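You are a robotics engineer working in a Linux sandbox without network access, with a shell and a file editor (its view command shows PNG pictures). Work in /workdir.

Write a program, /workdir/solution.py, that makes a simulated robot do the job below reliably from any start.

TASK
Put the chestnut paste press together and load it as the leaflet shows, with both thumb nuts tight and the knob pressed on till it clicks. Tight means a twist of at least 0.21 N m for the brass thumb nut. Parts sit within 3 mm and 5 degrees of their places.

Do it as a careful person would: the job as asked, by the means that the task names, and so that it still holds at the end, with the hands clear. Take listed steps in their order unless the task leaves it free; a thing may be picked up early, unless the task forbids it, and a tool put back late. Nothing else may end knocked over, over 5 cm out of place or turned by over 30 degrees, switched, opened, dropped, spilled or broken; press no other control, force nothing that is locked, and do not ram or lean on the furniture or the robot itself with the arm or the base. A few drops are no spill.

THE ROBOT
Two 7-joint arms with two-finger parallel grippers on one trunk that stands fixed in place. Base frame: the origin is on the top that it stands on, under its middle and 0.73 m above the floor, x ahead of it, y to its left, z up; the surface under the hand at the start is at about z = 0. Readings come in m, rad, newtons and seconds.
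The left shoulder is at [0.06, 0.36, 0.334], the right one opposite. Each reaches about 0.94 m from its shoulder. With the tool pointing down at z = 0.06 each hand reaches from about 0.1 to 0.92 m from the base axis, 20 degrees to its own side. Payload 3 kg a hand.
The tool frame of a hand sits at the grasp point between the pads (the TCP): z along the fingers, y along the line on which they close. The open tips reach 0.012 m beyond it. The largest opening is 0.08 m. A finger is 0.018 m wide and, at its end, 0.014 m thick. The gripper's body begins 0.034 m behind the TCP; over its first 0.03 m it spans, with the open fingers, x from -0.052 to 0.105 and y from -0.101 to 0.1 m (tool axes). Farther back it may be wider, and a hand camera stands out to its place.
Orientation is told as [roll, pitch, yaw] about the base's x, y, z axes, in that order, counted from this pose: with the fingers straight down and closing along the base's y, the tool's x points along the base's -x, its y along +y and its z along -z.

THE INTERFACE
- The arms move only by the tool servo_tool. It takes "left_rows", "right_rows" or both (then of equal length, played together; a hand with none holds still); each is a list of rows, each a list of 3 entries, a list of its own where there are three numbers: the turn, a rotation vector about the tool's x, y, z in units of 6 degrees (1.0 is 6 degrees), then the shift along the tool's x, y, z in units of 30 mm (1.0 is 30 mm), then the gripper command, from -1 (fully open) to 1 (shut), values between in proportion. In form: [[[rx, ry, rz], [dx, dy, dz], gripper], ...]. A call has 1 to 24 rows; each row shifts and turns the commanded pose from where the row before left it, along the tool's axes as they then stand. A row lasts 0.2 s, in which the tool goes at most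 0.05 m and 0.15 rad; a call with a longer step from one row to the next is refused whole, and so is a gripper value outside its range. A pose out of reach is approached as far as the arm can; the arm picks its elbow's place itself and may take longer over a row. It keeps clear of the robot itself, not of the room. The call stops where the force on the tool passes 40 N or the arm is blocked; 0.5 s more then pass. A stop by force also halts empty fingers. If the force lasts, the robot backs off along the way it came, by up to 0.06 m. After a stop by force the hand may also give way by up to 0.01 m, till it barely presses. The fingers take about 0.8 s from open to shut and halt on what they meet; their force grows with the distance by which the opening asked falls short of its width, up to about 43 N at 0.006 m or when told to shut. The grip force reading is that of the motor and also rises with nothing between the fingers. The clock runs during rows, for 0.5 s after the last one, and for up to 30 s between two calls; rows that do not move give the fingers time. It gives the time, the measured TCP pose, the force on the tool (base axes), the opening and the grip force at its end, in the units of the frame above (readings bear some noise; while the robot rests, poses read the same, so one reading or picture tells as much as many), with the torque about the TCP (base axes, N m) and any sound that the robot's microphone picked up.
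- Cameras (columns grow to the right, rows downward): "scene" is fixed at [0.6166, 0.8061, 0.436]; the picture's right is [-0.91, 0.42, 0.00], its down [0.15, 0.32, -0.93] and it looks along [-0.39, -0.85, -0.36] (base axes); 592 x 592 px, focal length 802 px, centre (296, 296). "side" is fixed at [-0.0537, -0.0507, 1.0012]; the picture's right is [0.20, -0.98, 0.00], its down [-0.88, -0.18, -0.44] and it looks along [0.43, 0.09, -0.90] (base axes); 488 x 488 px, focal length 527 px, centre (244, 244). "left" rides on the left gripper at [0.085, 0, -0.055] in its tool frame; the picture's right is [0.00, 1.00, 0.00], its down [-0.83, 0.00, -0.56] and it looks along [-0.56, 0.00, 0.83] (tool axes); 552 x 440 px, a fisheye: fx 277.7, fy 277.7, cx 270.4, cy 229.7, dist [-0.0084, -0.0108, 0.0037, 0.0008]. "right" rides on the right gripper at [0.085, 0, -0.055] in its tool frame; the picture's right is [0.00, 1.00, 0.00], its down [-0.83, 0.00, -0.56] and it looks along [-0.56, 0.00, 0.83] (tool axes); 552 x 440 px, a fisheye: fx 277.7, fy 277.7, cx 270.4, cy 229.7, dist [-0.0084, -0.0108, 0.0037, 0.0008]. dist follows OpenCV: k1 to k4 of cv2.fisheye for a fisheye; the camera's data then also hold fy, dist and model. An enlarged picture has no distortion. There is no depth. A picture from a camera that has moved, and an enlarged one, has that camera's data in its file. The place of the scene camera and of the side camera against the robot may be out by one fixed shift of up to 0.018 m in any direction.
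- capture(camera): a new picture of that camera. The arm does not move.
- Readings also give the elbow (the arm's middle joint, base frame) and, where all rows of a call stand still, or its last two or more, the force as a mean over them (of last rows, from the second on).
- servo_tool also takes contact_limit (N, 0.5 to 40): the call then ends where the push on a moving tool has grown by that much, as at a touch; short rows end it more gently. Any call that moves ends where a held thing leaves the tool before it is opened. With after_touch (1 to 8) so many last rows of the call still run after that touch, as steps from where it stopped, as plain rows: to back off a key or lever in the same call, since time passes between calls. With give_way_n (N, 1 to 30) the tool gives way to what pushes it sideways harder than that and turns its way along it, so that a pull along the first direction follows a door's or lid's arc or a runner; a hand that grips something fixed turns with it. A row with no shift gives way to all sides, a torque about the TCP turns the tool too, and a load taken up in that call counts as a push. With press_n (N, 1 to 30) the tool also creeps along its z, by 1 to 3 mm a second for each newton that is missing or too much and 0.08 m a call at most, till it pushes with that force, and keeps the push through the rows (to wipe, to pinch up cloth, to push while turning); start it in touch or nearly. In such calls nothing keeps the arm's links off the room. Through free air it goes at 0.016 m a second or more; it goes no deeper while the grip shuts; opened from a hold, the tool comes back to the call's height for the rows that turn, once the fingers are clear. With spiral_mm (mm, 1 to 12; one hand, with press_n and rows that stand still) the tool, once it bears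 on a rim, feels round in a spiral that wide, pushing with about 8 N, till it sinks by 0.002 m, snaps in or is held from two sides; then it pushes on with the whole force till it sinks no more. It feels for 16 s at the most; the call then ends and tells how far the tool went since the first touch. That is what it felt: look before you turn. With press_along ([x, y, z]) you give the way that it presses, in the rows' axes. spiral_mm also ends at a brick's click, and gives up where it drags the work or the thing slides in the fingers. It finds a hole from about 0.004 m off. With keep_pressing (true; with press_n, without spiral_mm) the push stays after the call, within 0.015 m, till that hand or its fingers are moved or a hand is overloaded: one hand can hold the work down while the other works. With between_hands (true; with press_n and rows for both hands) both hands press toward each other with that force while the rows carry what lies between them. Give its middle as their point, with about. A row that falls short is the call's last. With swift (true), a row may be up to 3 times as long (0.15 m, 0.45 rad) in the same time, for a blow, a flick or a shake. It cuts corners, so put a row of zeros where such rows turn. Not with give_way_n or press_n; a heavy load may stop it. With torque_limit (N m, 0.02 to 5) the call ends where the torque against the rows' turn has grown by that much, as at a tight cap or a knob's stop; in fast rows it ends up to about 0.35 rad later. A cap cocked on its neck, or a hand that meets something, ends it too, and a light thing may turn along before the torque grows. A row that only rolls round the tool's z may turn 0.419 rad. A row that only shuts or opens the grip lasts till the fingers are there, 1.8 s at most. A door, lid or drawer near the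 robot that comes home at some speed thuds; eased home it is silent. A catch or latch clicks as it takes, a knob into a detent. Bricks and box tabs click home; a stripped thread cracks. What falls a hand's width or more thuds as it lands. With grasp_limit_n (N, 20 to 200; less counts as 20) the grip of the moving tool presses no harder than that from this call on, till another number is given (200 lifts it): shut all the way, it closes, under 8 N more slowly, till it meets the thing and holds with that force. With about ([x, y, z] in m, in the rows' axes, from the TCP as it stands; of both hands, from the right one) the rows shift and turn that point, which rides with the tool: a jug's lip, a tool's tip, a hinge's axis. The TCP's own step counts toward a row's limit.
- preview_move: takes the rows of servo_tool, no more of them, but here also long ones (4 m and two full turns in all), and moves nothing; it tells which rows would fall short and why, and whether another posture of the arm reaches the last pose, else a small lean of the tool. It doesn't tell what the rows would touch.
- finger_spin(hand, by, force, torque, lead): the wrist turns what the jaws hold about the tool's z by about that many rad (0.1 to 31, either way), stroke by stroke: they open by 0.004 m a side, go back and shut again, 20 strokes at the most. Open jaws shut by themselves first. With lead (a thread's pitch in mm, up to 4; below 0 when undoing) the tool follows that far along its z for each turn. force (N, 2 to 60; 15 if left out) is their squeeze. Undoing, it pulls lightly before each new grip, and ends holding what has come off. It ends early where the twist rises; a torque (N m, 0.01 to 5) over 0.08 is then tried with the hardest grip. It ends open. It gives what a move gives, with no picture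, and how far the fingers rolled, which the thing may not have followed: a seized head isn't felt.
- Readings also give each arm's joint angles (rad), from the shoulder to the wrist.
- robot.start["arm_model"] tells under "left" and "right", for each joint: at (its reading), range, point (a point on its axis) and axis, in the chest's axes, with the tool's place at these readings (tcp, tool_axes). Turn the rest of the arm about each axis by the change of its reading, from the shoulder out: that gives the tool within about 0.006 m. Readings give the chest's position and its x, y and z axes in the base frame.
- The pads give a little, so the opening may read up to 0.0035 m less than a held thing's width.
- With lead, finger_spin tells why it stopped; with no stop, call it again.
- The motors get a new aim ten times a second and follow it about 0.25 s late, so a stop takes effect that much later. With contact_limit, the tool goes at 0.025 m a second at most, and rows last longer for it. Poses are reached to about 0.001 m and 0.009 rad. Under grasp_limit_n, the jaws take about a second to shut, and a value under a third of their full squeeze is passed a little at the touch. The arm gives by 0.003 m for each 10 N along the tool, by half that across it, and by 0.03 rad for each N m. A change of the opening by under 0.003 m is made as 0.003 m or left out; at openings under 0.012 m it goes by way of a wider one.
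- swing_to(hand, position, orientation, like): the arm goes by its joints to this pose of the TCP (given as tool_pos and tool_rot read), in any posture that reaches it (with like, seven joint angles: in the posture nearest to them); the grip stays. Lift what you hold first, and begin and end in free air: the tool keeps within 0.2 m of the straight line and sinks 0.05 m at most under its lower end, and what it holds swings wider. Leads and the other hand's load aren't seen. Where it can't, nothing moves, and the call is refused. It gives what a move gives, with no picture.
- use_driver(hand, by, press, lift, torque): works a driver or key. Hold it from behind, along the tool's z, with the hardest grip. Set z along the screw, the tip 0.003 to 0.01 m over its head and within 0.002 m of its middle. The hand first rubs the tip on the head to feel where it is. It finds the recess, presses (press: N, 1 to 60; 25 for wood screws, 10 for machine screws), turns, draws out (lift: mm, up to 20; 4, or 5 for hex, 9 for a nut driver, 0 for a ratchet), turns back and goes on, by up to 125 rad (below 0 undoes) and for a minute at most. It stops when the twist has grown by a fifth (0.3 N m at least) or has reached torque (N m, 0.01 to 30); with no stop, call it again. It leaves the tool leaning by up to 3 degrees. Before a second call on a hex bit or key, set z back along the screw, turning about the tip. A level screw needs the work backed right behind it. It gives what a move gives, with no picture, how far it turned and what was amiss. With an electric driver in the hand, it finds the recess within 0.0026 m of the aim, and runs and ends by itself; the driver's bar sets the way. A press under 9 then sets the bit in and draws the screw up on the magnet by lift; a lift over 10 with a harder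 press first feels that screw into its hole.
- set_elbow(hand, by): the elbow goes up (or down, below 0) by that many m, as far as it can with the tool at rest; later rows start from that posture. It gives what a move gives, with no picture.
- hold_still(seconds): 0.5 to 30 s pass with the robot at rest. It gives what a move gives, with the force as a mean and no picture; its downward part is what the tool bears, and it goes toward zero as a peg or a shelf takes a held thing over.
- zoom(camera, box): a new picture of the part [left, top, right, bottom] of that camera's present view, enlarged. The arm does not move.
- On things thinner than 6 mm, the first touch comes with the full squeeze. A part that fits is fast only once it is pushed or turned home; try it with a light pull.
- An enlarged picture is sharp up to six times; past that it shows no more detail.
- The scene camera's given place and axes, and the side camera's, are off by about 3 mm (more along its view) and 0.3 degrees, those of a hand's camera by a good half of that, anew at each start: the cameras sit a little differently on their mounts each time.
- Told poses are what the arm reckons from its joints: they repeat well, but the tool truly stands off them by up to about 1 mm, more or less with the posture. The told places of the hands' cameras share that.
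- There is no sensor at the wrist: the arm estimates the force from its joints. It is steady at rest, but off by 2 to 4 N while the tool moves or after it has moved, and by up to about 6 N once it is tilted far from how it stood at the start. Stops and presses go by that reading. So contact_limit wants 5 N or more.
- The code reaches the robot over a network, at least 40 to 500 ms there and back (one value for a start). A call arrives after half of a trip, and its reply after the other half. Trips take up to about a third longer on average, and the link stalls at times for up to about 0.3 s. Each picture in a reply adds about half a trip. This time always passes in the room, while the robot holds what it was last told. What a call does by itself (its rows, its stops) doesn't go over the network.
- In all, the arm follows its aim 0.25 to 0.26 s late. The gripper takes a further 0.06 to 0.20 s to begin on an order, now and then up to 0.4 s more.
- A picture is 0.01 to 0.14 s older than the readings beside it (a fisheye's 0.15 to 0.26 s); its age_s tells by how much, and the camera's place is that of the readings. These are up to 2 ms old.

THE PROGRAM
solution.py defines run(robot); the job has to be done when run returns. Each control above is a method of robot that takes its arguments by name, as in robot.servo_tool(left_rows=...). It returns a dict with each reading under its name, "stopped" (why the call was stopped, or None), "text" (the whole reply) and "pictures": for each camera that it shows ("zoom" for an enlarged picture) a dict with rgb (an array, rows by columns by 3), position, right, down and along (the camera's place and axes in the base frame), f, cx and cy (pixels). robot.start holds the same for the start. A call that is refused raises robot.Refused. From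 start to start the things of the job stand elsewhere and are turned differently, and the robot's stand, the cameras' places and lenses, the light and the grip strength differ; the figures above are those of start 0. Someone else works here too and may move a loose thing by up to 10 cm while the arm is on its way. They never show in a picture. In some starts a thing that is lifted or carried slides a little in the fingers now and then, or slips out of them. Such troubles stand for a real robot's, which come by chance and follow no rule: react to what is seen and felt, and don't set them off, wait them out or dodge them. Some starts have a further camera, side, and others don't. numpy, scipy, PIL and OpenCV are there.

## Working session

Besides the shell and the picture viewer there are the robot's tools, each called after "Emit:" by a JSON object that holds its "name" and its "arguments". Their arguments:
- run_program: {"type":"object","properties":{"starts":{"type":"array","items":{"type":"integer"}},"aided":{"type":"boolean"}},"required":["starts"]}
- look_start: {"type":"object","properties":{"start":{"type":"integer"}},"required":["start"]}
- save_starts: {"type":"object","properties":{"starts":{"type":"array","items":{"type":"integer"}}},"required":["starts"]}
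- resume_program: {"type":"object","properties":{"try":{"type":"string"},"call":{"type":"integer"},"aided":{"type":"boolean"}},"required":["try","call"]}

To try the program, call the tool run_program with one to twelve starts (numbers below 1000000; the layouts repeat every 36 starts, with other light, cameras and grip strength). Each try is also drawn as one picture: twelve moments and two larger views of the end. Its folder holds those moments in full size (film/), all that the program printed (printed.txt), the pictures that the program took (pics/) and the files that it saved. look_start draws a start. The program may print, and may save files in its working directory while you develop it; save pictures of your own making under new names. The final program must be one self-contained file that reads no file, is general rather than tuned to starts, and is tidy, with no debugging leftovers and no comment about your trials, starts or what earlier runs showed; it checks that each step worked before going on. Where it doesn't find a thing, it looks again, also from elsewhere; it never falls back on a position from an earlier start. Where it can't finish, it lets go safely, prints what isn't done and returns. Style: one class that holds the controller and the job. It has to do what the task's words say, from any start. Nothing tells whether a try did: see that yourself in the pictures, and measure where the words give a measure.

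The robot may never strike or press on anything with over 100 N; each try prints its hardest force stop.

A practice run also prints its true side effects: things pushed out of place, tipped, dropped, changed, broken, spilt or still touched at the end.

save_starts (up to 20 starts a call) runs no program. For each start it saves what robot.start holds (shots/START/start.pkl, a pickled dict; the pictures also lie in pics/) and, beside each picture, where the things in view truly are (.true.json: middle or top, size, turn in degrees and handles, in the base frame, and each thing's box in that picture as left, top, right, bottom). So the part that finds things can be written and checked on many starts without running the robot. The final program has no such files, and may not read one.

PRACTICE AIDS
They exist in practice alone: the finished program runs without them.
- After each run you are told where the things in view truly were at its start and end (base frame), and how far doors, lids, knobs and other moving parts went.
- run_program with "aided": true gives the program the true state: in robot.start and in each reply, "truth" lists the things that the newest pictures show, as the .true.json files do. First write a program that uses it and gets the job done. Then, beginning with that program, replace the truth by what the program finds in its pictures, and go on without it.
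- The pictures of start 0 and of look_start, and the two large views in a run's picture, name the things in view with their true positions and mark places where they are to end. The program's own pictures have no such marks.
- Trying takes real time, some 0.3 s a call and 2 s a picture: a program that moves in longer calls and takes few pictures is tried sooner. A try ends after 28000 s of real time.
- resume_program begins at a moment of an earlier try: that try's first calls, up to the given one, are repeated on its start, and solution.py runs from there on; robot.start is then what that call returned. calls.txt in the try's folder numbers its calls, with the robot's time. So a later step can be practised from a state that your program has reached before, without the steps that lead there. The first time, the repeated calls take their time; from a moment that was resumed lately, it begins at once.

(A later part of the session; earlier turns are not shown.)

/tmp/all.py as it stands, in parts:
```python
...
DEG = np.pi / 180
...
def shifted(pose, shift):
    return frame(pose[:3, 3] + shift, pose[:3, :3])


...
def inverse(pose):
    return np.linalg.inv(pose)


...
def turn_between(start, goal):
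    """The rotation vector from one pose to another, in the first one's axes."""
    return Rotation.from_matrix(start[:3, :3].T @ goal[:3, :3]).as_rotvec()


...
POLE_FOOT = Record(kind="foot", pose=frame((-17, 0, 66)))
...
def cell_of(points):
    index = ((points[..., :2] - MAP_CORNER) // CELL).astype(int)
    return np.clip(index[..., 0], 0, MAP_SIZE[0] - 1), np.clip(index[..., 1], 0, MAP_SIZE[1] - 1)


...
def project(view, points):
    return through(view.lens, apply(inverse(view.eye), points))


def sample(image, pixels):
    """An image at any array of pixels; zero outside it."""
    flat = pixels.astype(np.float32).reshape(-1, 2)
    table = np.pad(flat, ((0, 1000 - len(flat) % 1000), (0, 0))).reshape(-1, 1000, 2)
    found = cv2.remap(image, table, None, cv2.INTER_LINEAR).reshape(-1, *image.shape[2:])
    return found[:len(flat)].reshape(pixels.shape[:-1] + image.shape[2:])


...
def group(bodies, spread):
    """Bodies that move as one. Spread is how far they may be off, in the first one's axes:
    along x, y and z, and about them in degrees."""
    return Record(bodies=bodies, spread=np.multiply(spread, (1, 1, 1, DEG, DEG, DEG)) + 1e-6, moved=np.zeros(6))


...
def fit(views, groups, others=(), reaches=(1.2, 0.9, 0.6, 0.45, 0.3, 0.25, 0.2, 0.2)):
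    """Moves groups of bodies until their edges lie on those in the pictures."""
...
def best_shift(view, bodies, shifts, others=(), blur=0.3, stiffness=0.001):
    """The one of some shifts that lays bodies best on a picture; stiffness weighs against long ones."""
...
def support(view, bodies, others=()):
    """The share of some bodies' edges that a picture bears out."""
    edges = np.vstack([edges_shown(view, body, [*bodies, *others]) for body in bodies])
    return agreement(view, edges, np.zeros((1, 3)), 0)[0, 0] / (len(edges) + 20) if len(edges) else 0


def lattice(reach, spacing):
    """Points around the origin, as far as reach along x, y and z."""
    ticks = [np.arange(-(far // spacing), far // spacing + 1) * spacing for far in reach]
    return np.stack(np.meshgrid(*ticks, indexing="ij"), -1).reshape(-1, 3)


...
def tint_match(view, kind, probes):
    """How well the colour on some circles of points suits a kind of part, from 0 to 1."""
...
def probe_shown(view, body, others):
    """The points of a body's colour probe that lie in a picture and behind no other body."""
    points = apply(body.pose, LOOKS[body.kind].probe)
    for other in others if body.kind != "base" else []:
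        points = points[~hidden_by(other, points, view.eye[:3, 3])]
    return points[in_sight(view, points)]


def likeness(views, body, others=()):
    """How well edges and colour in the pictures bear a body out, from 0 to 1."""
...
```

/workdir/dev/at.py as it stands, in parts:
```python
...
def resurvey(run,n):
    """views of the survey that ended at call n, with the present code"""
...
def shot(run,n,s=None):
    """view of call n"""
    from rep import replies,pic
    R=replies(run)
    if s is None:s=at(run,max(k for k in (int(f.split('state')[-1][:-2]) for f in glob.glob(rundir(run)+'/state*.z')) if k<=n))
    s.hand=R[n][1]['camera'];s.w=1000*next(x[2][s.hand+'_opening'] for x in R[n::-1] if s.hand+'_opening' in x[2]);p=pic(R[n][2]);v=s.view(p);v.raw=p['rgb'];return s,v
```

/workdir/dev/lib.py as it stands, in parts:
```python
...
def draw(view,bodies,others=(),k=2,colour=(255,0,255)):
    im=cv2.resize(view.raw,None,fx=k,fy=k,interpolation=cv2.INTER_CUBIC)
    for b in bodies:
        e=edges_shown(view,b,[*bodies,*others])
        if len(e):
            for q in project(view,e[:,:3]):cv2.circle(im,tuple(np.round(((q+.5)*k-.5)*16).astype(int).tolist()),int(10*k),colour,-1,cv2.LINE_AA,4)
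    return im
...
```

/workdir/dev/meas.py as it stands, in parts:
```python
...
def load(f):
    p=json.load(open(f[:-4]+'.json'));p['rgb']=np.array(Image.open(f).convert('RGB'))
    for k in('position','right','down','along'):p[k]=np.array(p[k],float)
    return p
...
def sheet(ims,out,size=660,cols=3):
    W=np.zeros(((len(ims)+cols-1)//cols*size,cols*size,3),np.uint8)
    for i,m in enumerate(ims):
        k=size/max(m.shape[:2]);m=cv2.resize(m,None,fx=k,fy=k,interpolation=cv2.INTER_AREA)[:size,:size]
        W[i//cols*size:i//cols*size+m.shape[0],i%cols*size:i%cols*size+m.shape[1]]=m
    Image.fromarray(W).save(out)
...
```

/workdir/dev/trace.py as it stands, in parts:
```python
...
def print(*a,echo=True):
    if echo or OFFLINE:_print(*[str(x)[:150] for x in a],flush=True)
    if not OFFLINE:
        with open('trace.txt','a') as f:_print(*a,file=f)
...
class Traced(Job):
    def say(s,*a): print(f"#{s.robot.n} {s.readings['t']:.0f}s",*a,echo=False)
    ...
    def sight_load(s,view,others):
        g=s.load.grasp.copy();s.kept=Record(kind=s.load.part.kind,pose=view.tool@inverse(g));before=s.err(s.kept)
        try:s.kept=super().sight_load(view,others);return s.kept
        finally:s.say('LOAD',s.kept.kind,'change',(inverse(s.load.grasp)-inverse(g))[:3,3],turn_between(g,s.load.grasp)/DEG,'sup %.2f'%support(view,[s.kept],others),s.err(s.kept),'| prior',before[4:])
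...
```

Emit:
{"name": "run_program", "arguments": {"starts": [39,40,41,43], "aided": true}}

```text
start 39: the program ran to its end; ended at 3058 s after 1694 calls; force stops 0; side effects: none; picture: runs/048_start39/film.png
truly, at the start (base frame, m): press base middle [0.307, 0.286, 0.089], turned -90.0 degrees; catch cup middle [0.44, 0.239, 0.01], turned 69.0 degrees; barrel shelf middle [0.234, 0.473, 0.019], turned 24.0 degrees; perforated die middle [0.211, -0.037, 0.015], turned 131.0 degrees; red seal ring middle [0.168, 0.179, 0.004], turned 25.0 degrees; clear barrel middle [0.164, 0.068, 0.025], turned -136.0 degrees; chestnut paste roll middle [0.173, 0.258, 0.018], turned 111.0 degrees; piston middle [0.513, -0.081, 0.043], turned -125.0 degrees; long sleeve middle [0.364, 0.498, 0.053], turned -76.0 degrees; long sleeve middle [0.377, 0.444, 0.053], turned -76.0 degrees; top bar middle [0.199, 0.552, 0.02], turned 24.0 degrees; guide bush middle [0.175, -0.141, 0.009], turned -163.0 degrees; brass thumb nut middle [0.41, 0.027, 0.007], turned -92.0 degrees; brass thumb nut middle [0.351, 0.122, 0.007], turned 90.0 degrees; round knob middle [0.246, 0.108, 0.013], turned 63.0 degrees; press leaflet middle [0.588, 0.286, 0.133], turned -90.0 degrees
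truly, at the end (base frame, m): press base middle [0.307, 0.285, 0.089], turned -90.0 degrees; catch cup middle [0.306, 0.285, 0.028], turned 50.0 degrees; barrel shelf middle [0.307, 0.285, 0.066], turned -90.0 degrees; perforated die middle [0.307, 0.285, 0.077], turned 91.0 degrees; red seal ring middle [0.307, 0.285, 0.081], turned -85.0 degrees; clear barrel middle [0.306, 0.285, 0.11], turned 144.0 degrees; chestnut paste roll middle [0.306, 0.286, 0.109], turned 162.0 degrees; piston middle [0.306, 0.285, 0.169], turned -74.0 degrees; long sleeve middle [0.307, 0.224, 0.111], turned 173.0 degrees; long sleeve middle [0.307, 0.348, 0.111], turned -38.0 degrees; top bar middle [0.306, 0.285, 0.157], turned 90.0 degrees; guide bush middle [0.306, 0.285, 0.161], turned 175.0 degrees; brass thumb nut middle [0.307, 0.223, 0.169], turned -35.0 degrees; brass thumb nut middle [0.307, 0.347, 0.169], turned 53.0 degrees; round knob middle [0.306, 0.285, 0.215], turned 42.0 degrees
barrel: the barrel is not where it was
barrel: it has slipped out of the fingers
paste: it has slipped out of the fingers
BUG
paste: 'NoneType' object has no attribute 'grasp'
paste: the paste is not where it was
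piston: it has slipped out of the fingers
sleeve: it has slipped out of the fingers
sleeve: it has slipped out of the fingers
bar: it has slipped out of the fingers
bar: the bar is not where it was
BUG
bar: 'NoneType' object has no attribute 'kind'
bush: it has slipped out of the fingers
nut: it has slipped out of the fingers
nut: it has slipped out of the fingers
knob: it has slipped out of the fingers

start 40: the program ran to its end; ended at 3217 s after 1769 calls; force stops 0; side effects: none; picture: runs/048_start40/film.png
truly, at the start (base frame, m): press base middle [0.35, -0.002, 0.089], turned 124.0 degrees; catch cup middle [0.167, -0.013, 0.01], turned -8.0 degrees; barrel shelf middle [0.236, 0.189, 0.019], turned 8.0 degrees; perforated die middle [0.3, -0.443, 0.015], turned -78.0 degrees; red seal ring middle [0.326, -0.275, 0.004], turned -160.0 degrees; clear barrel middle [0.266, -0.176, 0.025], turned 16.0 degrees; chestnut paste roll middle [0.251, -0.336, 0.018], turned 110.0 degrees; piston middle [0.186, -0.27, 0.043], turned 106.0 degrees; long sleeve middle [0.382, 0.236, 0.053], turned -113.0 degrees; long sleeve middle [0.36, 0.185, 0.053], turned -113.0 degrees; top bar middle [0.224, 0.274, 0.02], turned 8.0 degrees; guide bush middle [0.523, -0.443, 0.009], turned -168.0 degrees; brass thumb nut middle [0.539, -0.273, 0.007], turned -114.0 degrees; brass thumb nut middle [0.02, -0.228, 0.007], turned 10.0 degrees; round knob middle [0.433, -0.258, 0.013], turned 42.0 degrees; press leaflet middle [0.59, 0.007, 0.133], turned -88.0 degrees
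truly, at the end (base frame, m): press base middle [0.35, -0.002, 0.089], turned 124.0 degrees; catch cup middle [0.351, -0.002, 0.028], turned 6.0 degrees; barrel shelf middle [0.35, -0.001, 0.066], turned -56.0 degrees; perforated die middle [0.351, -0.002, 0.077], turned 64.0 degrees; red seal ring middle [0.352, -0.001, 0.081], turned 43.0 degrees; clear barrel middle [0.352, -0.002, 0.11], turned -126.0 degrees; chestnut paste roll middle [0.351, -0.002, 0.109], turned -126.0 degrees; piston middle [0.351, -0.002, 0.169], turned 10.0 degrees; long sleeve middle [0.316, 0.049, 0.111], turned -110.0 degrees; long sleeve middle [0.385, -0.053, 0.111], turned -84.0 degrees; top bar middle [0.351, -0.002, 0.157], turned 124.0 degrees; guide bush middle [0.351, -0.002, 0.161], turned -147.0 degrees; brass thumb nut middle [0.385, -0.053, 0.169], turned -96.0 degrees; brass thumb nut middle [0.315, 0.049, 0.169], turned -23.0 degrees; round knob middle [0.662, -0.258, 0.019], turned 129.0 degrees
truly, parts that move: window sash turns from 0 (shut) to 80 (open) degrees: 0 at the start, 0 to 0 on the way, 0 at the end
barrel: it has slipped out of the fingers
barrel: the barrel is not where it was
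barrel: no hand can bring it to its place
barrel: the barrel is not where it was
barrel: the barrel is not where it was
paste: it has slipped out of the fingers
piston: it has slipped out of the fingers
sleeve: it has slipped out of the fingers
sleeve: it has slipped out of the fingers
bar: it has slipped out of the fingers
bush: it has slipped out of the fingers
nut: it has slipped out of the fingers
nut: it has slipped out of the fingers
knob: it has slipped out of the fingers
knob: no hand can bring it to its place
knob: no hand can bring it to its place
knob: no hand can bring it to its place
knob: no hand can bring it to its place
knob: no hand can bring it to its place
knob: no hand can bring it to its place
knob: no hand can bring it to its place
knob: no hand can bring it to its place
knob: no hand can bring it to its place
knob: no hand can bring it to its place
knob: no hand can bring it to its place
Not done: knob

start 41: the program ran to its end; ended at 1746 s after 921 calls; force stops 0; side effects: none; picture: runs/048_start41/film.png
truly, at the start (base frame, m): press base middle [0.309, -0.114, 0.089], turned -88.0 degrees; catch cup middle [0.262, -0.416, 0.01], turned 125.0 degrees; barrel shelf middle [0.242, 0.073, 0.019], turned 22.0 degrees; perforated die middle [0.427, -0.197, 0.015], turned 178.0 degrees; red seal ring middle [0.309, -0.31, 0.004], turned 128.0 degrees; clear barrel middle [0.507, -0.382, 0.025], turned -1.0 degrees; chestnut paste roll middle [0.192, -0.059, 0.018], turned -72.0 degrees; piston middle [0.16, -0.525, 0.043], turned -111.0 degrees; long sleeve middle [0.366, 0.194, 0.053], turned -86.0 degrees; long sleeve middle [0.37, 0.138, 0.053], turned -86.0 degrees; top bar middle [0.209, 0.153, 0.02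], turned 22.0 degrees; guide bush middle [0.171, -0.196, 0.009], turned 67.0 degrees; brass thumb nut middle [0.08, -0.114, 0.007], turned 100.0 degrees; brass thumb nut middle [0.24, -0.253, 0.007], turned 78.0 degrees; round knob middle [0.375, -0.437, 0.013], turned 64.0 degrees; press leaflet middle [0.582, -0.076, 0.133], turned -87.0 degrees
truly, at the end (base frame, m): press base middle [0.309, -0.114, 0.089], turned -88.0 degrees; catch cup middle [0.308, -0.113, 0.028], turned 147.0 degrees; barrel shelf middle [0.308, -0.114, 0.066], turned -88.0 degrees; perforated die middle [0.307, -0.115, 0.077], turned 117.0 degrees; red seal ring middle [0.306, -0.115, 0.082], turned -170.0 degrees; clear barrel middle [0.306, -0.115, 0.11], turned 21.0 degrees; chestnut paste roll middle [0.307, -0.116, 0.109], turned -140.0 degrees; piston middle [0.307, -0.114, 0.169], turned -170.0 degrees; long sleeve middle [0.311, -0.176, 0.111], turned 175.0 degrees; long sleeve middle [0.412, 0.003, 0.008], turned 12.0 degrees; top bar middle [0.209, 0.153, 0.02], turned 22.0 degrees; guide bush middle [0.171, -0.196, 0.009], turned 67.0 degrees; brass thumb nut middle [0.08, -0.114, 0.007], turned 100.0 degrees; brass thumb nut middle [0.24, -0.253, 0.007], turned 78.0 degrees; round knob middle [0.375, -0.437, 0.013], turned 64.0 degrees
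truly, parts that move: window sash turns from 0 (shut) to 80 (open) degrees: 0 at the start, 0 to 0 on the way, 0 at the end
barrel: it has slipped out of the fingers
paste: it has slipped out of the fingers
piston: it has slipped out of the fingers
sleeve: it has slipped out of the fingers
sleeve: no hand can bring it to its place
sleeve: no hand can bring it to its place
sleeve: no hand can bring it to its place
sleeve: no hand can bring it to its place
sleeve: no hand can bring it to its place
sleeve: no hand can bring it to its place
sleeve: no hand can bring it to its place
sleeve: no hand can bring it to its place
sleeve: no hand can bring it to its place
sleeve: no hand can bring it to its place
sleeve: no hand can bring it to its place
Not done: sleeve, bar, bush, nut, nut, knob

start 43: the program ran to its end; ended at 3568 s after 1764 calls; force stops 0; side effects: none; picture: runs/048_start43/film.png
truly, at the start (base frame, m): press base middle [0.294, 0.07, 0.089], turned 107.0 degrees; catch cup middle [0.203, -0.177, 0.01], turned 141.0 degrees; barrel shelf middle [0.25, 0.269, 0.019], turned -20.0 degrees; perforated die middle [0.073, -0.164, 0.015], turned 167.0 degrees; red seal ring middle [0.427, 0.101, 0.004], turned -106.0 degrees; clear barrel middle [0.459, -0.346, 0.025], turned -128.0 degrees; chestnut paste roll middle [0.336, -0.146, 0.018], turned -164.0 degrees; piston middle [0.152, -0.007, 0.043], turned 55.0 degrees; long sleeve middle [0.414, 0.366, 0.053], turned -87.0 degrees; long sleeve middle [0.417, 0.31, 0.053], turned -87.0 degrees; top bar middle [0.279, 0.35, 0.02], turned -20.0 degrees; guide bush middle [0.302, -0.23, 0.009], turned 113.0 degrees; brass thumb nut middle [0.208, -0.091, 0.007], turned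 -177.0 degrees; brass thumb nut middle [0.477, -0.203, 0.007], turned 174.0 degrees; round knob middle [0.379, -0.355, 0.013], turned 106.0 degrees; press leaflet middle [0.578, 0.104, 0.133], turned -92.0 degrees
truly, at the end (base frame, m): press base middle [0.293, 0.07, 0.089], turned 107.0 degrees; catch cup middle [0.292, 0.069, 0.028], turned -143.0 degrees; barrel shelf middle [0.293, 0.069, 0.066], turned 106.0 degrees; perforated die middle [0.292, 0.069, 0.077], turned -117.0 degrees; red seal ring middle [0.292, 0.069, 0.081], turned 110.0 degrees; clear barrel middle [0.292, 0.07, 0.11], turned -77.0 degrees; chestnut paste roll middle [0.292, 0.07, 0.109], turned -83.0 degrees; piston middle [0.293, 0.07, 0.169], turned -60.0 degrees; long sleeve middle [0.275, 0.129, 0.111], turned 68.0 degrees; long sleeve middle [0.31, 0.01, 0.111], turned -134.0 degrees; top bar middle [0.293, 0.07, 0.157], turned 106.0 degrees; guide bush middle [0.293, 0.071, 0.161], turned -172.0 degrees; brass thumb nut middle [0.311, 0.01, 0.169], turned 162.0 degrees; brass thumb nut middle [0.275, 0.129, 0.169], turned -112.0 degrees; round knob middle [0.397, -0.34, 0.017], turned 107.0 degrees
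truly, parts that move: window sash turns from 0 (shut) to 80 (open) degrees: 0 at the start, 0 to 0 on the way, 0 at the end
barrel: it has slipped out of the fingers
paste: it has slipped out of the fingers
piston: it has slipped out of the fingers
piston: the piston is not where it was
piston: the piston is not where it was
sleeve: it has slipped out of the fingers
sleeve: it has slipped out of the fingers
bar: it has slipped out of the fingers
bush: it has slipped out of the fingers
nut: the nut is not where it was
nut: it has slipped out of the fingers
nut: it has slipped out of the fingers
knob: it has slipped out of the fingers
knob: the knob is not where it was
knob: no hand can bring it to its place
knob: no hand can bring it to its place
knob: no hand can bring it to its place
knob: no hand can bring it to its place
knob: the knob is not where it was
knob: the knob is not where it was
knob: no hand can bring it to its place
knob: no hand can bring it to its place
knob: no hand can bring it to its place
knob: the knob is not where it was
Not done: knob
```

```bash
cd /workdir; grep -A22 "^BUG Trace" runs/048_start39/trace.txt | grep -E "File|Error" | cut -c1-150; for s in 39 40 41 43; do echo == $s; grep -E "DROP|SURVEY|PLAN|HOVER|^[a-zN]" runs/048_start$s/trace.txt | awk '/DROP/{f=1} f' | python3 -c "
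import sys,re
kind=None;last=None
for l in sys.stdin:
    l=l.strip()
    if 'DROP' in l:kind=l.split()[3];print();print(l,end=' | ');continue
    if 'slipped' in l:continue
    if 'SURVEY' in l:l=l.split()[0]+' S '+' '.join(re.findall(kind+r'\([^ ]*',l))
    elif 'PLAN' in l:l=re.sub(r' +',' ',' '.join(l.split()[3:])).replace('cost ','').replace('left','l').replace('right','r');l=re.sub(r'pick.*put [0-9.]+','',l);l=re.sub(r'cpu \d$','',l)
    if l!=last:print(l[:70],end=' | ')
    last=l
" | cut -c1-900; done
```

```text
  File "solution.py", line 2143, in sight_load
  File "solution.py", line 1474, in sight_load
  File "solution.py", line 1260, in check_load
  File "solution.py", line 1253, in lose_load
    raise RuntimeError("it has slipped out of the fingers")
RuntimeError: it has slipped out of the fingers
  File "solution.py", line 2114, in advance
  File "solution.py", line 2033, in advance
  File "solution.py", line 2114, in advance
  File "solution.py", line 2033, in advance
  File "solution.py", line 2112, in carry_out
  File "solution.py", line 1974, in carry_out
  File "solution.py", line 1988, in fit_in
  File "solution.py", line 1826, in insert
  File "solution.py", line 2144, in sight_load
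AttributeError: 'NoneType' object has no attribute 'kind'
== 39

#280 495s DROP barrel h 268 v 6 | #311 S barrel(205,-19):0.49 | barrel 3.0 r tilt 0   | paste 4.0 r tilt 0   | #353 634s HOVER refused r [171.7 258.4  37. ] 3.3 [ 1.4  0.3 -0.   1.8 | paste 25.3 l tilt 54  RELAY[300. 0.] cpu 12 | 
#385 696s DROP paste h 153 v 0 | #416 S paste(171,259):0.85 | paste 26.6 l tilt 54  RELAY[300. 0.] cpu 12 | paste: 'NoneType' object has no attribute 'grasp' | #476 S paste(228,265,L13):0.50 | paste 5.6 r tilt 15   | paste: the paste is not where it was | #517 S paste(215,259,L92):0.45 | paste 22.0 r tilt 13  RELAY[242.5 -25.6]  | #582 S paste(235,-36):0.84 | paste 2.7 r tilt 0   | piston 1.4 r tilt 0   | 
#640 1176s DROP piston h 166 v 0 | #672 S piston(511,-82):0.65 | piston 2.0 r tilt 0   | sleeve 9.8 l tilt 12   | sleeve 10.0 l tilt 12   | 
#726 1337s DROP sleeve h 146 v 0 | #757 S sleeve(363,496):0.75 sleeve(376,443):0.72 | sleeve 9.8 l tilt 12   | sleeve 10.0 l tilt 12   | sleeve 11.7 l tilt 12   | 
#805 1483s DROP sleeve h 267 v 7 | #835 S sleeve(376,446):0.73 | sleeve 12.3 l tilt 12   | bar 10.0 l tilt 12   | 
#883 1620s DROP bar h 269 v 20 | #913 S bar(230,569):0.69 | bar 11.0 l tilt 12   | bar: the bar is not where it was | #953 S bar(232,567):0.66 | bar 12.8 l tilt 12   | bar: 'NoneType' object has no attribute 'kind' | #1014 S bar(388,-90):0.81 | bar 2.9 r tilt 0   | bush 8.1 l tilt 12   | 
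#1073 1964s DROP bush h 269 v 17 | #1105 S bush(154,-104,L179):0.74 | bush 28.3 l tilt 31  RELAY[274.5 -7.8]  | #1162 S bush(279,-5,L93):0.52 | bush 10.7 l tilt 12  RELAY[392.4 -31.4]  | #1217 S bush(381,-25):0.89 | bush 2.8 r tilt 0   | nut 4.1 r tilt 0   | nut 2.8 r tilt 0   | 
#1269 2331s DROP nut h 92 v 0 | #1301 S nut(351,123):0.85 nut(409,28):0.81 | nut 4.7 r tilt 0   | nut 3.4 r tilt 0   | nut 3.6 r tilt 0   | 
#1443 2624s DROP nut h 91 v 0 | #1475 S nut(351,124):0.84 | nut 4.8 r tilt 0   | knob 2.1 r tilt 0   | 
#1615 2912s DROP knob h 97 v 0 | #1647 S knob(246,108):0.76 | knob 2.7 r tilt 0   | 
== 40

#203 342s DROP barrel h 269 v 22 | #235 S barrel(307,-74,L89):0.40 | barrel 4.6 l tilt 48  RELAY[390. 360.]  | barrel: the barrel is not where it was | #272 S barrel(620,-190,L90):0.29 | barrel inf  | ROOM None cpu 165 | barrel: no hand can bring it to its place | #301 S barrel(398,-207,L90):0.30 | barrel 3.9 l tilt 26  RELAY[360. 360.]  | barrel: the barrel is not where it was | #364 S barrel(320,-931,L81):0.29 | barrel 14.0 r tilt 12  RELAY[ 360. -330.]  | barrel: the barrel is not where it was | #400 S barrel(307,-74,L89):0.26 | barrel 6.8 r tilt 10  RELAY[ 365.3 -333.1]  | #454 S barrel(359,-334):0.59 | barrel 2.4 l tilt 0   | paste 1.5 l tilt 0   | 
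#507 938s DROP paste h 163 v 0 | #542 S paste(250,-335):0.90 | paste 2.1 l tilt 0   | piston 4.1 l tilt 0   | #591 1084s HOVER refused l [ 185.6 -269.    69. ] 3.3 [ 1.3  0.3  0.   | piston 11.7 l tilt 12   | 
#605 1101s DROP piston h 54 v 0 | #640 S piston(185,-268):0.70 | piston 10.9 l tilt 12   | sleeve 4.7 r tilt 0   | 
#696 1268s DROP sleeve h 98 v 0 | #728 S sleeve(381,237):0.70 sleeve(359,186):0.69 | sleeve 4.7 r tilt 0   | sleeve 6.2 l tilt 0   | 
#781 1422s DROP sleeve h 117 v 0 | #812 S sleeve(382,235):0.71 | sleeve 4.1 r tilt 0   | bar 2.9 r tilt 0   | 
#859 1554s DROP bar h 84 v 0 | #893 S bar(239,271):0.64 | bar 5.4 r tilt 12   | bush 2.9 r tilt 0   | 
#980 1750s DROP bush h 129 v 0 | #1011 S bush(514,-438):0.91 | bush 3.5 r tilt 0   | nut 3.2 r tilt 0   | nut 22.8 l tilt 24  RELAY[ 360. -330.]  | 
#1064 1894s DROP nut h 150 v 0 | #1095 S nut(537,-273):0.85 nut(20,-227):0.77 | nut 3.8 r tilt 0   | nut 22.6 l tilt 30  RELAY[ 300. -270.]  | nut 23.8 l tilt 30  RELAY[ 360. -330.]  | 
#1246 2198s DROP nut h 84 v 0 | #1280 S nut(19,-227):0.76 | nut 24.0 l tilt 30  RELAY[420. 300.]  | nut 3.5 r tilt 0   | knob 2.7 r tilt 0   | 
#1446 2539s DROP knob h 269 v 24 | #1476 S knob(691,-318,L60):0.66 | knob inf  | ROOM None cpu 104 | knob: no hand can bring it to its place | #1505 S knob(692,-324,L59):0.65 | knob inf  | ROOM None cpu 106 | knob: no hand can bring it to its place | #1534 S knob(692,-317,L59):0.65 | knob inf  | ROOM None cpu 110 | knob: no hand can bring it to its place | #1563 S knob(692,-323,L60):0.62 | knob inf  | ROOM None cpu 105 | knob: no hand can bring it to its place | #1592 S knob(693,-313,L59):0.62 | knob inf  | ROOM None cpu 114 | knob: no hand can bring it to its place | #1621 S knob(692,-292,L60):0.64 | knob inf  | ROOM None cpu 111 | knob: no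 hand can bring it to its place | #1650 S knob(692,-326,L60):0.64 | knob inf  | ROOM None cpu 115 | knob: no hand can bring it to its place | #1679 S knob(692,-317,L59):0.65 | knob inf  | ROOM None cpu 103 | knob: no hand can bring it to its place | #
== 41

#242 409s DROP barrel h 161 v 0 | #273 S barrel(505,-382):0.48 | barrel 3.5 r tilt 0   | paste 2.2 l tilt 0   | 
#331 562s DROP paste h 136 v 0 | #364 S paste(192,-59):0.84 | paste 2.2 l tilt 0   | piston 20.6 r tilt 30  RELAY[360. 30.] cpu 12 | 
#423 735s DROP piston h 68 v 0 | #454 S piston(160,-525):0.64 | piston 19.2 r tilt 30  RELAY[510. 300.]  | piston 2.1 l tilt 0   | sleeve 5.1 l tilt 0   | sleeve 4.6 l tilt 0   | 
#529 934s DROP sleeve h 268 v 7 | #560 S sleeve(366,193):0.65 sleeve(407,44,L91):0.47 | sleeve 5.7 l tilt 0   | sleeve inf  | #628 S sleeve(535,-667,L101):0.47 | sleeve inf  | ROOM None cpu 255 | sleeve: no hand can bring it to its place | #657 S sleeve(536,-669,L101):0.48 | sleeve inf  | ROOM None cpu 274 | sleeve: no hand can bring it to its place | #686 S sleeve(408,44,L91):0.45 | sleeve inf  | ROOM None cpu 302 | sleeve: no hand can bring it to its place | #715 S sleeve(407,44,L91):0.45 | sleeve inf  | ROOM None cpu 297 | sleeve: no hand can bring it to its place | #744 S sleeve(537,-670,L101):0.49 | sleeve inf  | ROOM None cpu 263 | sleeve: no hand can bring it to its place | #773 S sleeve(536,-668,L101):0.46 | sleeve inf  | ROOM None cpu 255 | sleeve: no hand can bring it to its place | #802 S sleeve(407,44,L91):0.46 | sleeve inf  | ROOM None cpu 308 | sleeve: no hand can bring it 
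== 43

#196 365s DROP barrel h 268 v 9 | #226 S barrel(457,-336):0.43 | barrel 3.2 r tilt 0   | paste 2.5 r tilt 0   | 
#280 520s DROP paste h 268 v 10 | #310 S paste(336,-144,L5):0.81 | paste 2.0 l tilt 5   | piston 2.5 l tilt 0   | 
#362 671s DROP piston h 71 v 0 | #394 S piston(155,-53,L102):0.52 | piston 6.2 l tilt 24  RELAY[ 240. -240.]  | piston: the piston is not where it was | #434 S piston(155,-53,L103):0.48 | piston 12.7 l tilt 24  RELAY[ 270. -300.]  | piston: the piston is not where it was | #502 S piston(155,-53,L102):0.55 | piston 10.2 l tilt 31  RELAY[300. -90.]  | #557 S piston(299,-89):0.64 | piston 2.2 r tilt 0   | sleeve 5.9 l tilt 0   | sleeve 4.7 r tilt 0   | 
#601 1195s DROP sleeve h 93 v 0 | #633 S sleeve(413,365):0.78 sleeve(415,308):0.71 | sleeve 5.5 l tilt 0   | sleeve 5.1 l tilt 0   | sleeve 7.2 l tilt 0   | 
#679 1344s DROP sleeve h 270 v 13 | #709 S sleeve(413,341):0.70 | sleeve 6.7 r tilt 12   | bar 3.6 r tilt 0   | 
#757 1495s DROP bar h 62 v 0 | #791 S bar(280,349):0.77 | bar 4.8 r tilt 0   | bush 3.9 l tilt 0   | 
#854 1688s DROP bush h 63 v 0 | #887 S bush(303,-232):0.91 | bush 3.9 l tilt 0   | nut 3.0 l tilt 0   | nut: the nut is not where it was | #986 S  | nut 3.0 r tilt 0   | nut 3.6 l tilt 0   | 
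#1000 1968s DROP nut h 147 v 0 | #1031 S nut(497,-266):0.84 nut(208,-90):0.71 | nut 3.2 l tilt 0   | nut 3.0 l tilt 0   | nut 3.0 r tilt 0   | 
#1170 2285s DROP nut h 83 v 0 | #1202 S nut(497,-260):0.84 | nut 3.0 r tilt 0   | knob 4.1 r tilt 0   | 
#1345 2607s DROP knob h 269 v 16 | #1376 S knob(399,-339):0.53 | knob 3.2 l tilt 0   | knob: the knob is not where it was | #1418 S knob(683,-488,L60):0.49 | knob inf  | ROOM None cpu 117 | knob: no hand can bring it to its place | #1447 S knob(230,-730,L12):0.44 | knob inf  | ROOM None cpu 120 | knob: no hand can bring it to its place | #1476 S knob(542,329,L66):0.54 | knob inf  | ROOM None cpu 135 | knob: no hand can bring it to its place | #1505 S knob(534,329,L66):0.55 | knob inf  | ROOM None cpu 138 | knob: no hand can bring it to its place | #1534 S knob(224,-738):0.45 | knob 6.8 r tilt 0   | knob: the knob is not where it was | #1598 S knob(222,-812):0.51 | knob 19.0 r tilt 24  RELAY[ 450. -270.] cpu 13 | knob: the knob is not where it was | #1635 S knob(540,329,L65):0.52 | knob inf  | ROOM None cpu 139 | knob: no hand can bring it to its place | #1664 S knob(684,-492,L59):0.58 | 
```

```bash
cd /workdir && dev/e <<'EOF'
sub('T','''        try:s.kept=super().sight_load(view,others);return s.kept
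        finally:s.say('LOAD',s.kept.kind,'change',(inverse(s.load.grasp)-inverse(g))[:3,3],turn_between(g,s.load.grasp)/DEG,''','''        load=s.load
        try:r=super().sight_load(view,others);s.kept=r or s.kept;return r
        finally:s.say('LOAD',s.kept.kind,'change',(inverse(load.grasp)-inverse(g))[:3,3],turn_between(g,load.grasp)/DEG,''')
EOF
for s in 40 43; do grep -B1 "not where it was" runs/048_start$s/trace.txt | grep PART | cut -c1-170; done; grep -B1 "not where it was" runs/048_start39/trace.txt | grep PART | cut -c1-170; sed -n 1,30p dev/lib.py; cat dev/rep.py
```

```text
#243 424s PART barrel moved [0. 0. 0.] like 0.05 ERR barrel [ 0.3 -0.7 -0.3] lean 89.3/90
#306 560s PART barrel moved [0. 0. 0.] like 0.03 ERR barrel [  87.7 -105.4   18.5] lean 90.1/90
#371 697s PART barrel moved [0. 0. 0.] like -0.00 ERR barrel [ 67.6 835.8  17.8] lean 81.4/90
#403 761s PART piston moved [0. 0. 0.] like 0.05 ERR piston [-0.1  1.1  0.9] lean 102.4/101
#443 854s PART piston moved [0. 0. 0.] like -0.01 ERR piston [-0.7  0.9  1. ] lean 103.0/101
#955 1878s PART nut moved [0. 0. 0.] like -0.00 ERR nut [ 15.9 -67.5  -0. ] lean 0.0/0
#1385 2690s PART knob moved [0. 0. 0.] like 0.19 ERR knob [ 1.6 -0.2 -4.5] lean 0.0/60
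#1540 3045s PART knob moved [0. 0. 0.] like 0.02 ERR knob [ 100.6 -422.2   -5.3] lean 0.0/60
#1605 3196s PART knob moved [0. 0. 0.] like 0.02 ERR knob [ 402.1 -247.7  173.7] lean 0.0/60
#1758 3552s PART knob moved [0. 0. 0.] like 0.00 ERR knob [  61.5 -611.3  -37.5] lean 94.0/60
#230 389s PART barrel moved [0. 0. 0.] like -0.00 ERR barrel [-41.  -89.4   0.3] lean 0.3/0
#485 891s PART paste moved [0. 0. 0.] like 0.08 ERR paste [2.8 1.  2.8] lean 11.2/90
#923 1692s PART bar moved [0. 0. 0.] like 0.07 ERR bar [ -1.6   0.3 -15. ] lean 0.0/7 dyaw 0.6
import pickle,sys,time,os,json,glob
_src=''.join(open('/workdir/src/'+f).read()+'\n' for f in sorted(os.listdir('/workdir/src')) if f.endswith('.py') and f<'h')
exec(compile(_src,'/tmp/all.py','exec'));open('/tmp/all.py','w').write(_src)
from PIL import Image
np.set_printoptions(suppress=True,precision=2,linewidth=170)
NAMES={'press base':'base','catch cup':'cup','barrel shelf':'shelf','perforated die':'die','red seal ring':'ring','clear barrel':'barrel','chestnut paste roll':'paste','piston':'piston','long sleeve':'sleeve','top bar':'bar','guide bush':'bush','brass thumb nut':'nut','round knob':'knob'}
def tpose(t):
    k=NAMES[t['name']];c=np.array(t['centre'])*1000
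    return upright((c[0],c[1],(c[2]-SHAPES[k].height/2+t['foot_top_z'][0]*1000)/2),t['yaw']*DEG)
_a=34.2*DEG;_M=np.array([[0,1,0],[-np.cos(_a),0,-np.sin(_a)],[-np.sin(_a),0,np.cos(_a)]]).T
TOLD={'left':frame((85.8,-.75,-55.3),_M),'right':frame((84.65,-.75,-55.3),_M)}
def mkview(p,h,r,mount=None):
    v=view_of(p,told_eye(p)@inverse(TOLD[h]),TOLD[h] if mount is None else mount[h]);v.hand=h;v.raw=p['rgb']
    if mount is not None:mask_hand(v,r[h+'_opening']*1000)
    return v
def mounts(V): return {h:shifted(TOLD[h],-mount_error(mkview(p,h,r))) for k,h,p,r in V if k=='open'}
def survey(st):
    V=pickle.load(open(f'/workdir/runs/008_start{st}/views.pkl','rb'));T=[]
    for k,h,p,r in V:
        for t in r['truth']:
            if not any(u['name']==t['name'] and norm(np.subtract(u['centre'],t['centre']))<.01 for u in T):T.append(t)
    return V,T
def draw(view,bodies,others=(),k=2,colour=(255,0,255)):
    im=cv2.resize(view.raw,None,fx=k,fy=k,interpolation=cv2.INTER_CUBIC)
    for b in bodies:
        e=edges_shown(view,b,[*bodies,*others])
        if len(e):
            for q in project(view,e[:,:3]):cv2.circle(im,tuple(np.round(((q+.5)*k-.5)*16).astype(int).tolist()),int(10*k),colour,-1,cv2.LINE_AA,4)
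    return im
def sheet(ims,size=550,cols=3,out='/workdir/pics/a.png',tags=None):
import pickle,glob,cv2,numpy as np
from PIL import Image
def rundir(run):return sorted(glob.glob(f'/workdir/runs/{run}*'))[0]
def replies(run,refused=False):
    """index = call number; pictures get 'file'"""
    d=rundir(run);f=open(d+'/replies.pkl','rb');out=[]
    while True:
        try:out.append(pickle.load(f))
        except EOFError:break
    fs=[x for x in sorted(glob.glob(d+'/pics/*.png'),key=lambda x:int(x.split('/')[-1].split('_')[0])) if '/000_' not in x]
    for n,k,r in out[1:]:
        if isinstance(r,dict):
            for p in r['pictures'].values():p['file']=fs.pop(0)
    for k,p in out[0][2]['pictures'].items():p['file']=f'{d}/pics/000_{k}.png'
    return out if refused else [x for x in out if not isinstance(x[2],str)]
def pic(r):
    p=dict(next(iter(r['pictures'].values())));p['rgb']=np.array(Image.open(p['file']).convert('RGB'));return p
def state(run,n):
    import zlib;return {k:v for k,v in pickle.loads(zlib.decompress(open(f'{rundir(run)}/state{n}.z','rb').read()))[1].items() if k!='held'}
```

```bash
cd /workdir && dev/py <<'EOF'
ims=[];tags=[]
for run,n,kind in [('048_start40',243,'barrel'),('048_start43',403,'piston'),('048_start43',443,'piston'),('048_start43',1385,'knob'),('048_start39',485,'paste'),('048_start39',923,'bar')]:
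    s,v=shot(run,n);p=[p for p in s.loose if p.kind==kind][0];o=[q for q in s.loose+s.press+[POLE_FOOT] if q is not p]
    q=Record(kind=kind,pose=p.pose);q.pose=shifted(q.pose,best_shift(v,[q],lattice((8,8,0),.5),o));fit([v],[group([q],(3,3,2,3,3,0))],o)
    pr=probe_shown(v,q,o);print(kind,'sup %.2f'%support(v,[q],o),'like %.2f'%likeness([v],q,o),len(pr),tint_match(v,kind,pr) if len(pr) else 0, sample(v.tints,project(v,pr)).mean(0))
    ims.append(draw(v,[q],o));tags.append(f'{kind} {n}')
sheet(ims,450,3,tags=tags)
EOF
```

```text
Traceback (most recent call last):
  File "/tmp/snipFCmp.py", line 4, in <module>
    s,v=shot(run,n);p=[p for p in s.loose if p.kind==kind][0];o=[q for q in s.loose+s.press+[POLE_FOOT] if q is not p]
        ^^^^
NameError: name 'shot' is not defined
```

View /workdir/pics/a.png

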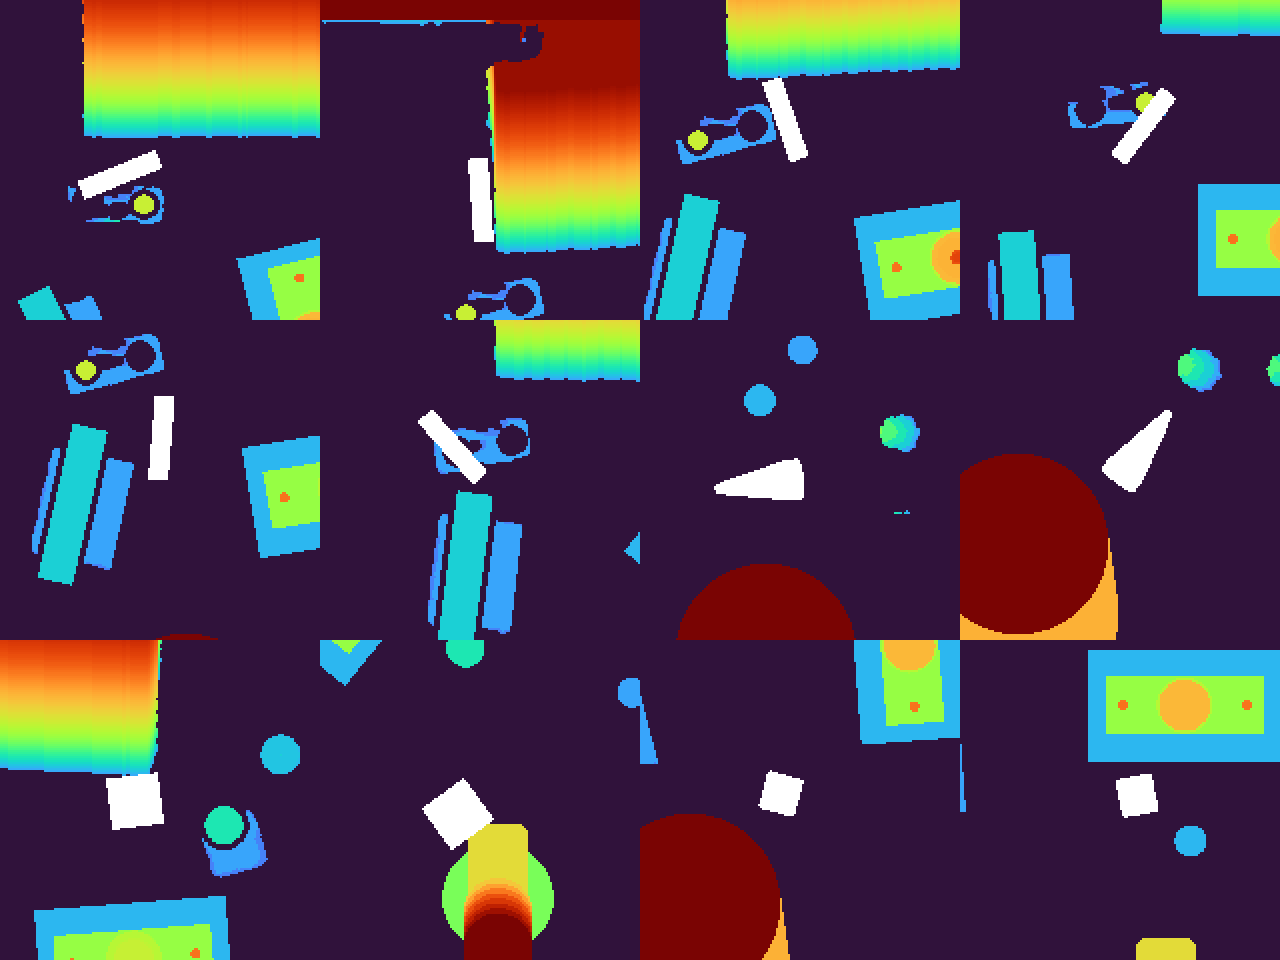

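```bash
cd /workdir && cat dev/py; dev/py <<'EOF'
from plantest3 import *
ims=[];tags=[]
for run,n,kind in [('048_start40',243,'barrel'),('048_start43',403,'piston'),('048_start43',443,'piston'),('048_start43',1385,'knob'),('048_start39',485,'paste'),('048_start39',923,'bar')]:
    s,v=shot(run,n);p=[p for p in s.loose if p.kind==kind][0];o=[q for q in s.loose+s.press+[POLE_FOOT] if q is not p]
    q=Record(kind=kind,pose=p.pose);q.pose=shifted(q.pose,best_shift(v,[q],lattice((8,8,0),.5),o));fit([v],[group([q],(3,3,2,3,3,0))],o)
    pr=probe_shown(v,q,o);print(kind,'sup %.2f'%support(v,[q],o),'like %.2f'%likeness([v],q,o),len(pr),tint_match(v,kind,pr) if len(pr) else 0, sample(v.tints,project(v,pr)).mean(0))
    ims.append(draw(v,[q],o));tags.append(f'{kind} {n}')
sheet(ims,450,3,tags=tags)
EOF
```

```text
#!/bin/bash
# dev/py <<EOF ... EOF : run a snippet with dev on the path
cd /workdir/dev; f=$(mktemp /tmp/snipXXXX.py); (echo "import sys;sys.path.insert(0,'/workdir/dev')"; cat) > $f; OMP_NUM_THREADS=1 OPENBLAS_NUM_THREADS=1 python3 $f "$@"; rm $f
barrel sup 0.18 like 0.19 9 1.0 [-0.08 -0.01 -0.03]
piston sup 0.44 like 0.32 9 0.5028745241146392 [-0.41 -0.03  0.06]
piston sup 0.48 like 0.34 9 0.4941953193485344 [-0.4  -0.03  0.06]
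knob sup 0.21 like 0.23 9 0.9733788445189732 [-0.66 -0.08  0.02]
paste sup 0.20 like 0.21 9 0.9992904639336331 [-0.24 -0.04  0.57]
bar sup 0.33 like 0.27 9 0.658858080778273 [-0.66 -0.11  0.28]
```

View /workdir/pics/a.png

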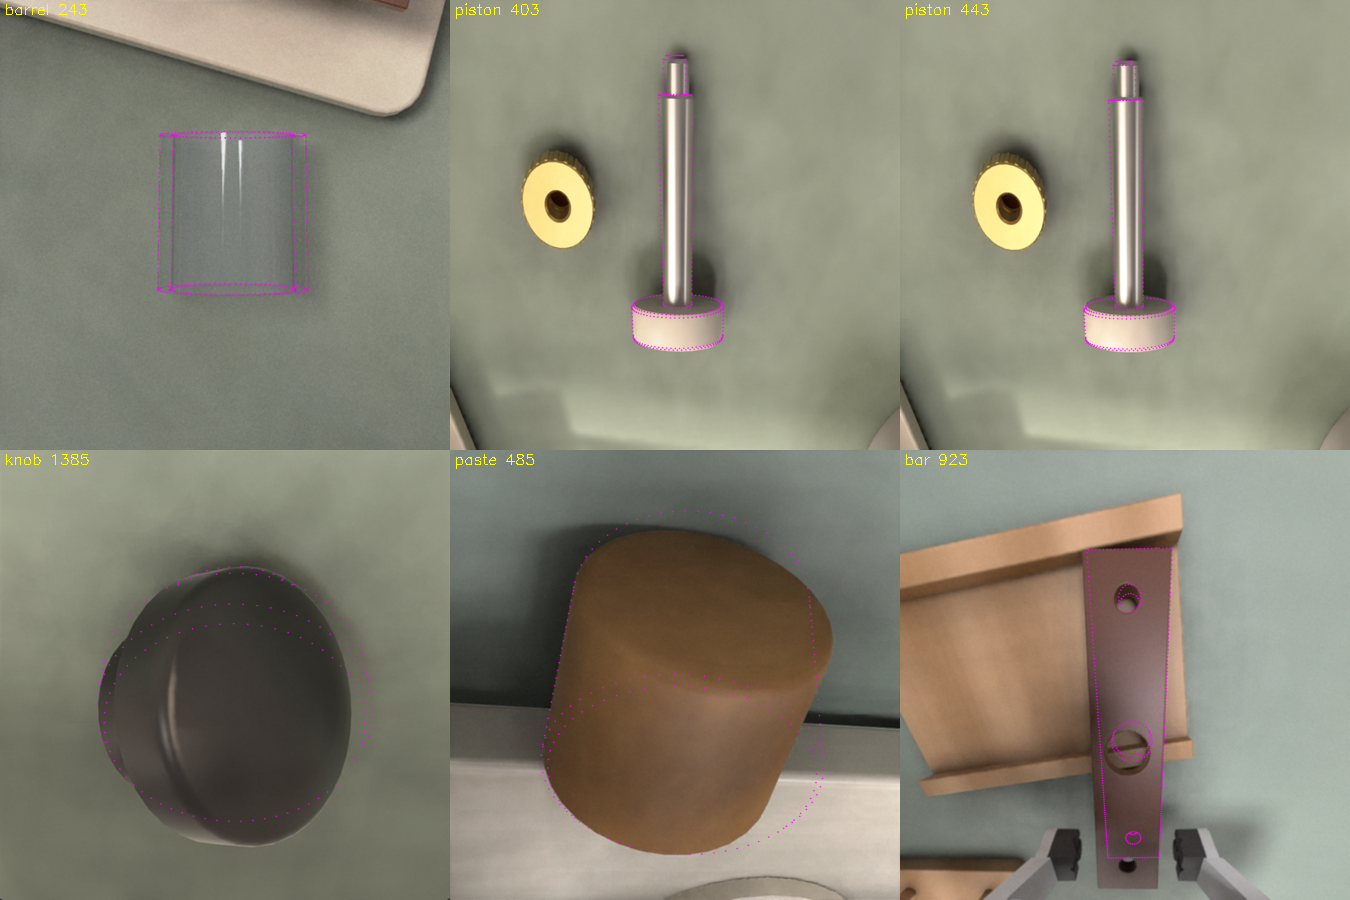

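```bash
cd /workdir && dev/py <<'EOF'
from plantest3 import *
ims=[];tags=[]
for run,n,pts in [('048_start40',1476,[(662,-258,19),(692,-318,15)]),('048_start43',1418,[(397,-340,17),(683,-488,15),(542,329,15),(230,-730,10)]),('048_start41',628,[(412,3,8),(535,-667,8)])]:
    s,wide,close=resurvey(run,n)
    for p in pts:
        k=0
        for v in close:
            q=project(v,np.array([p],float))[0]
            if (q>20).all() and (q<v.lens.size-20).all() and k<3:
                k+=1;im=cv2.getRectSubPix(v.raw,(130,130),tuple(q.tolist()));ims.append(cv2.resize(im,(260,260)));tags.append(f'{run[-2:]} {p[:2]} {int(s.own_ground[cell_of(np.array(p))])}')
sheet(ims,260,6,tags=tags)
EOF
```

```text
(no output)
```

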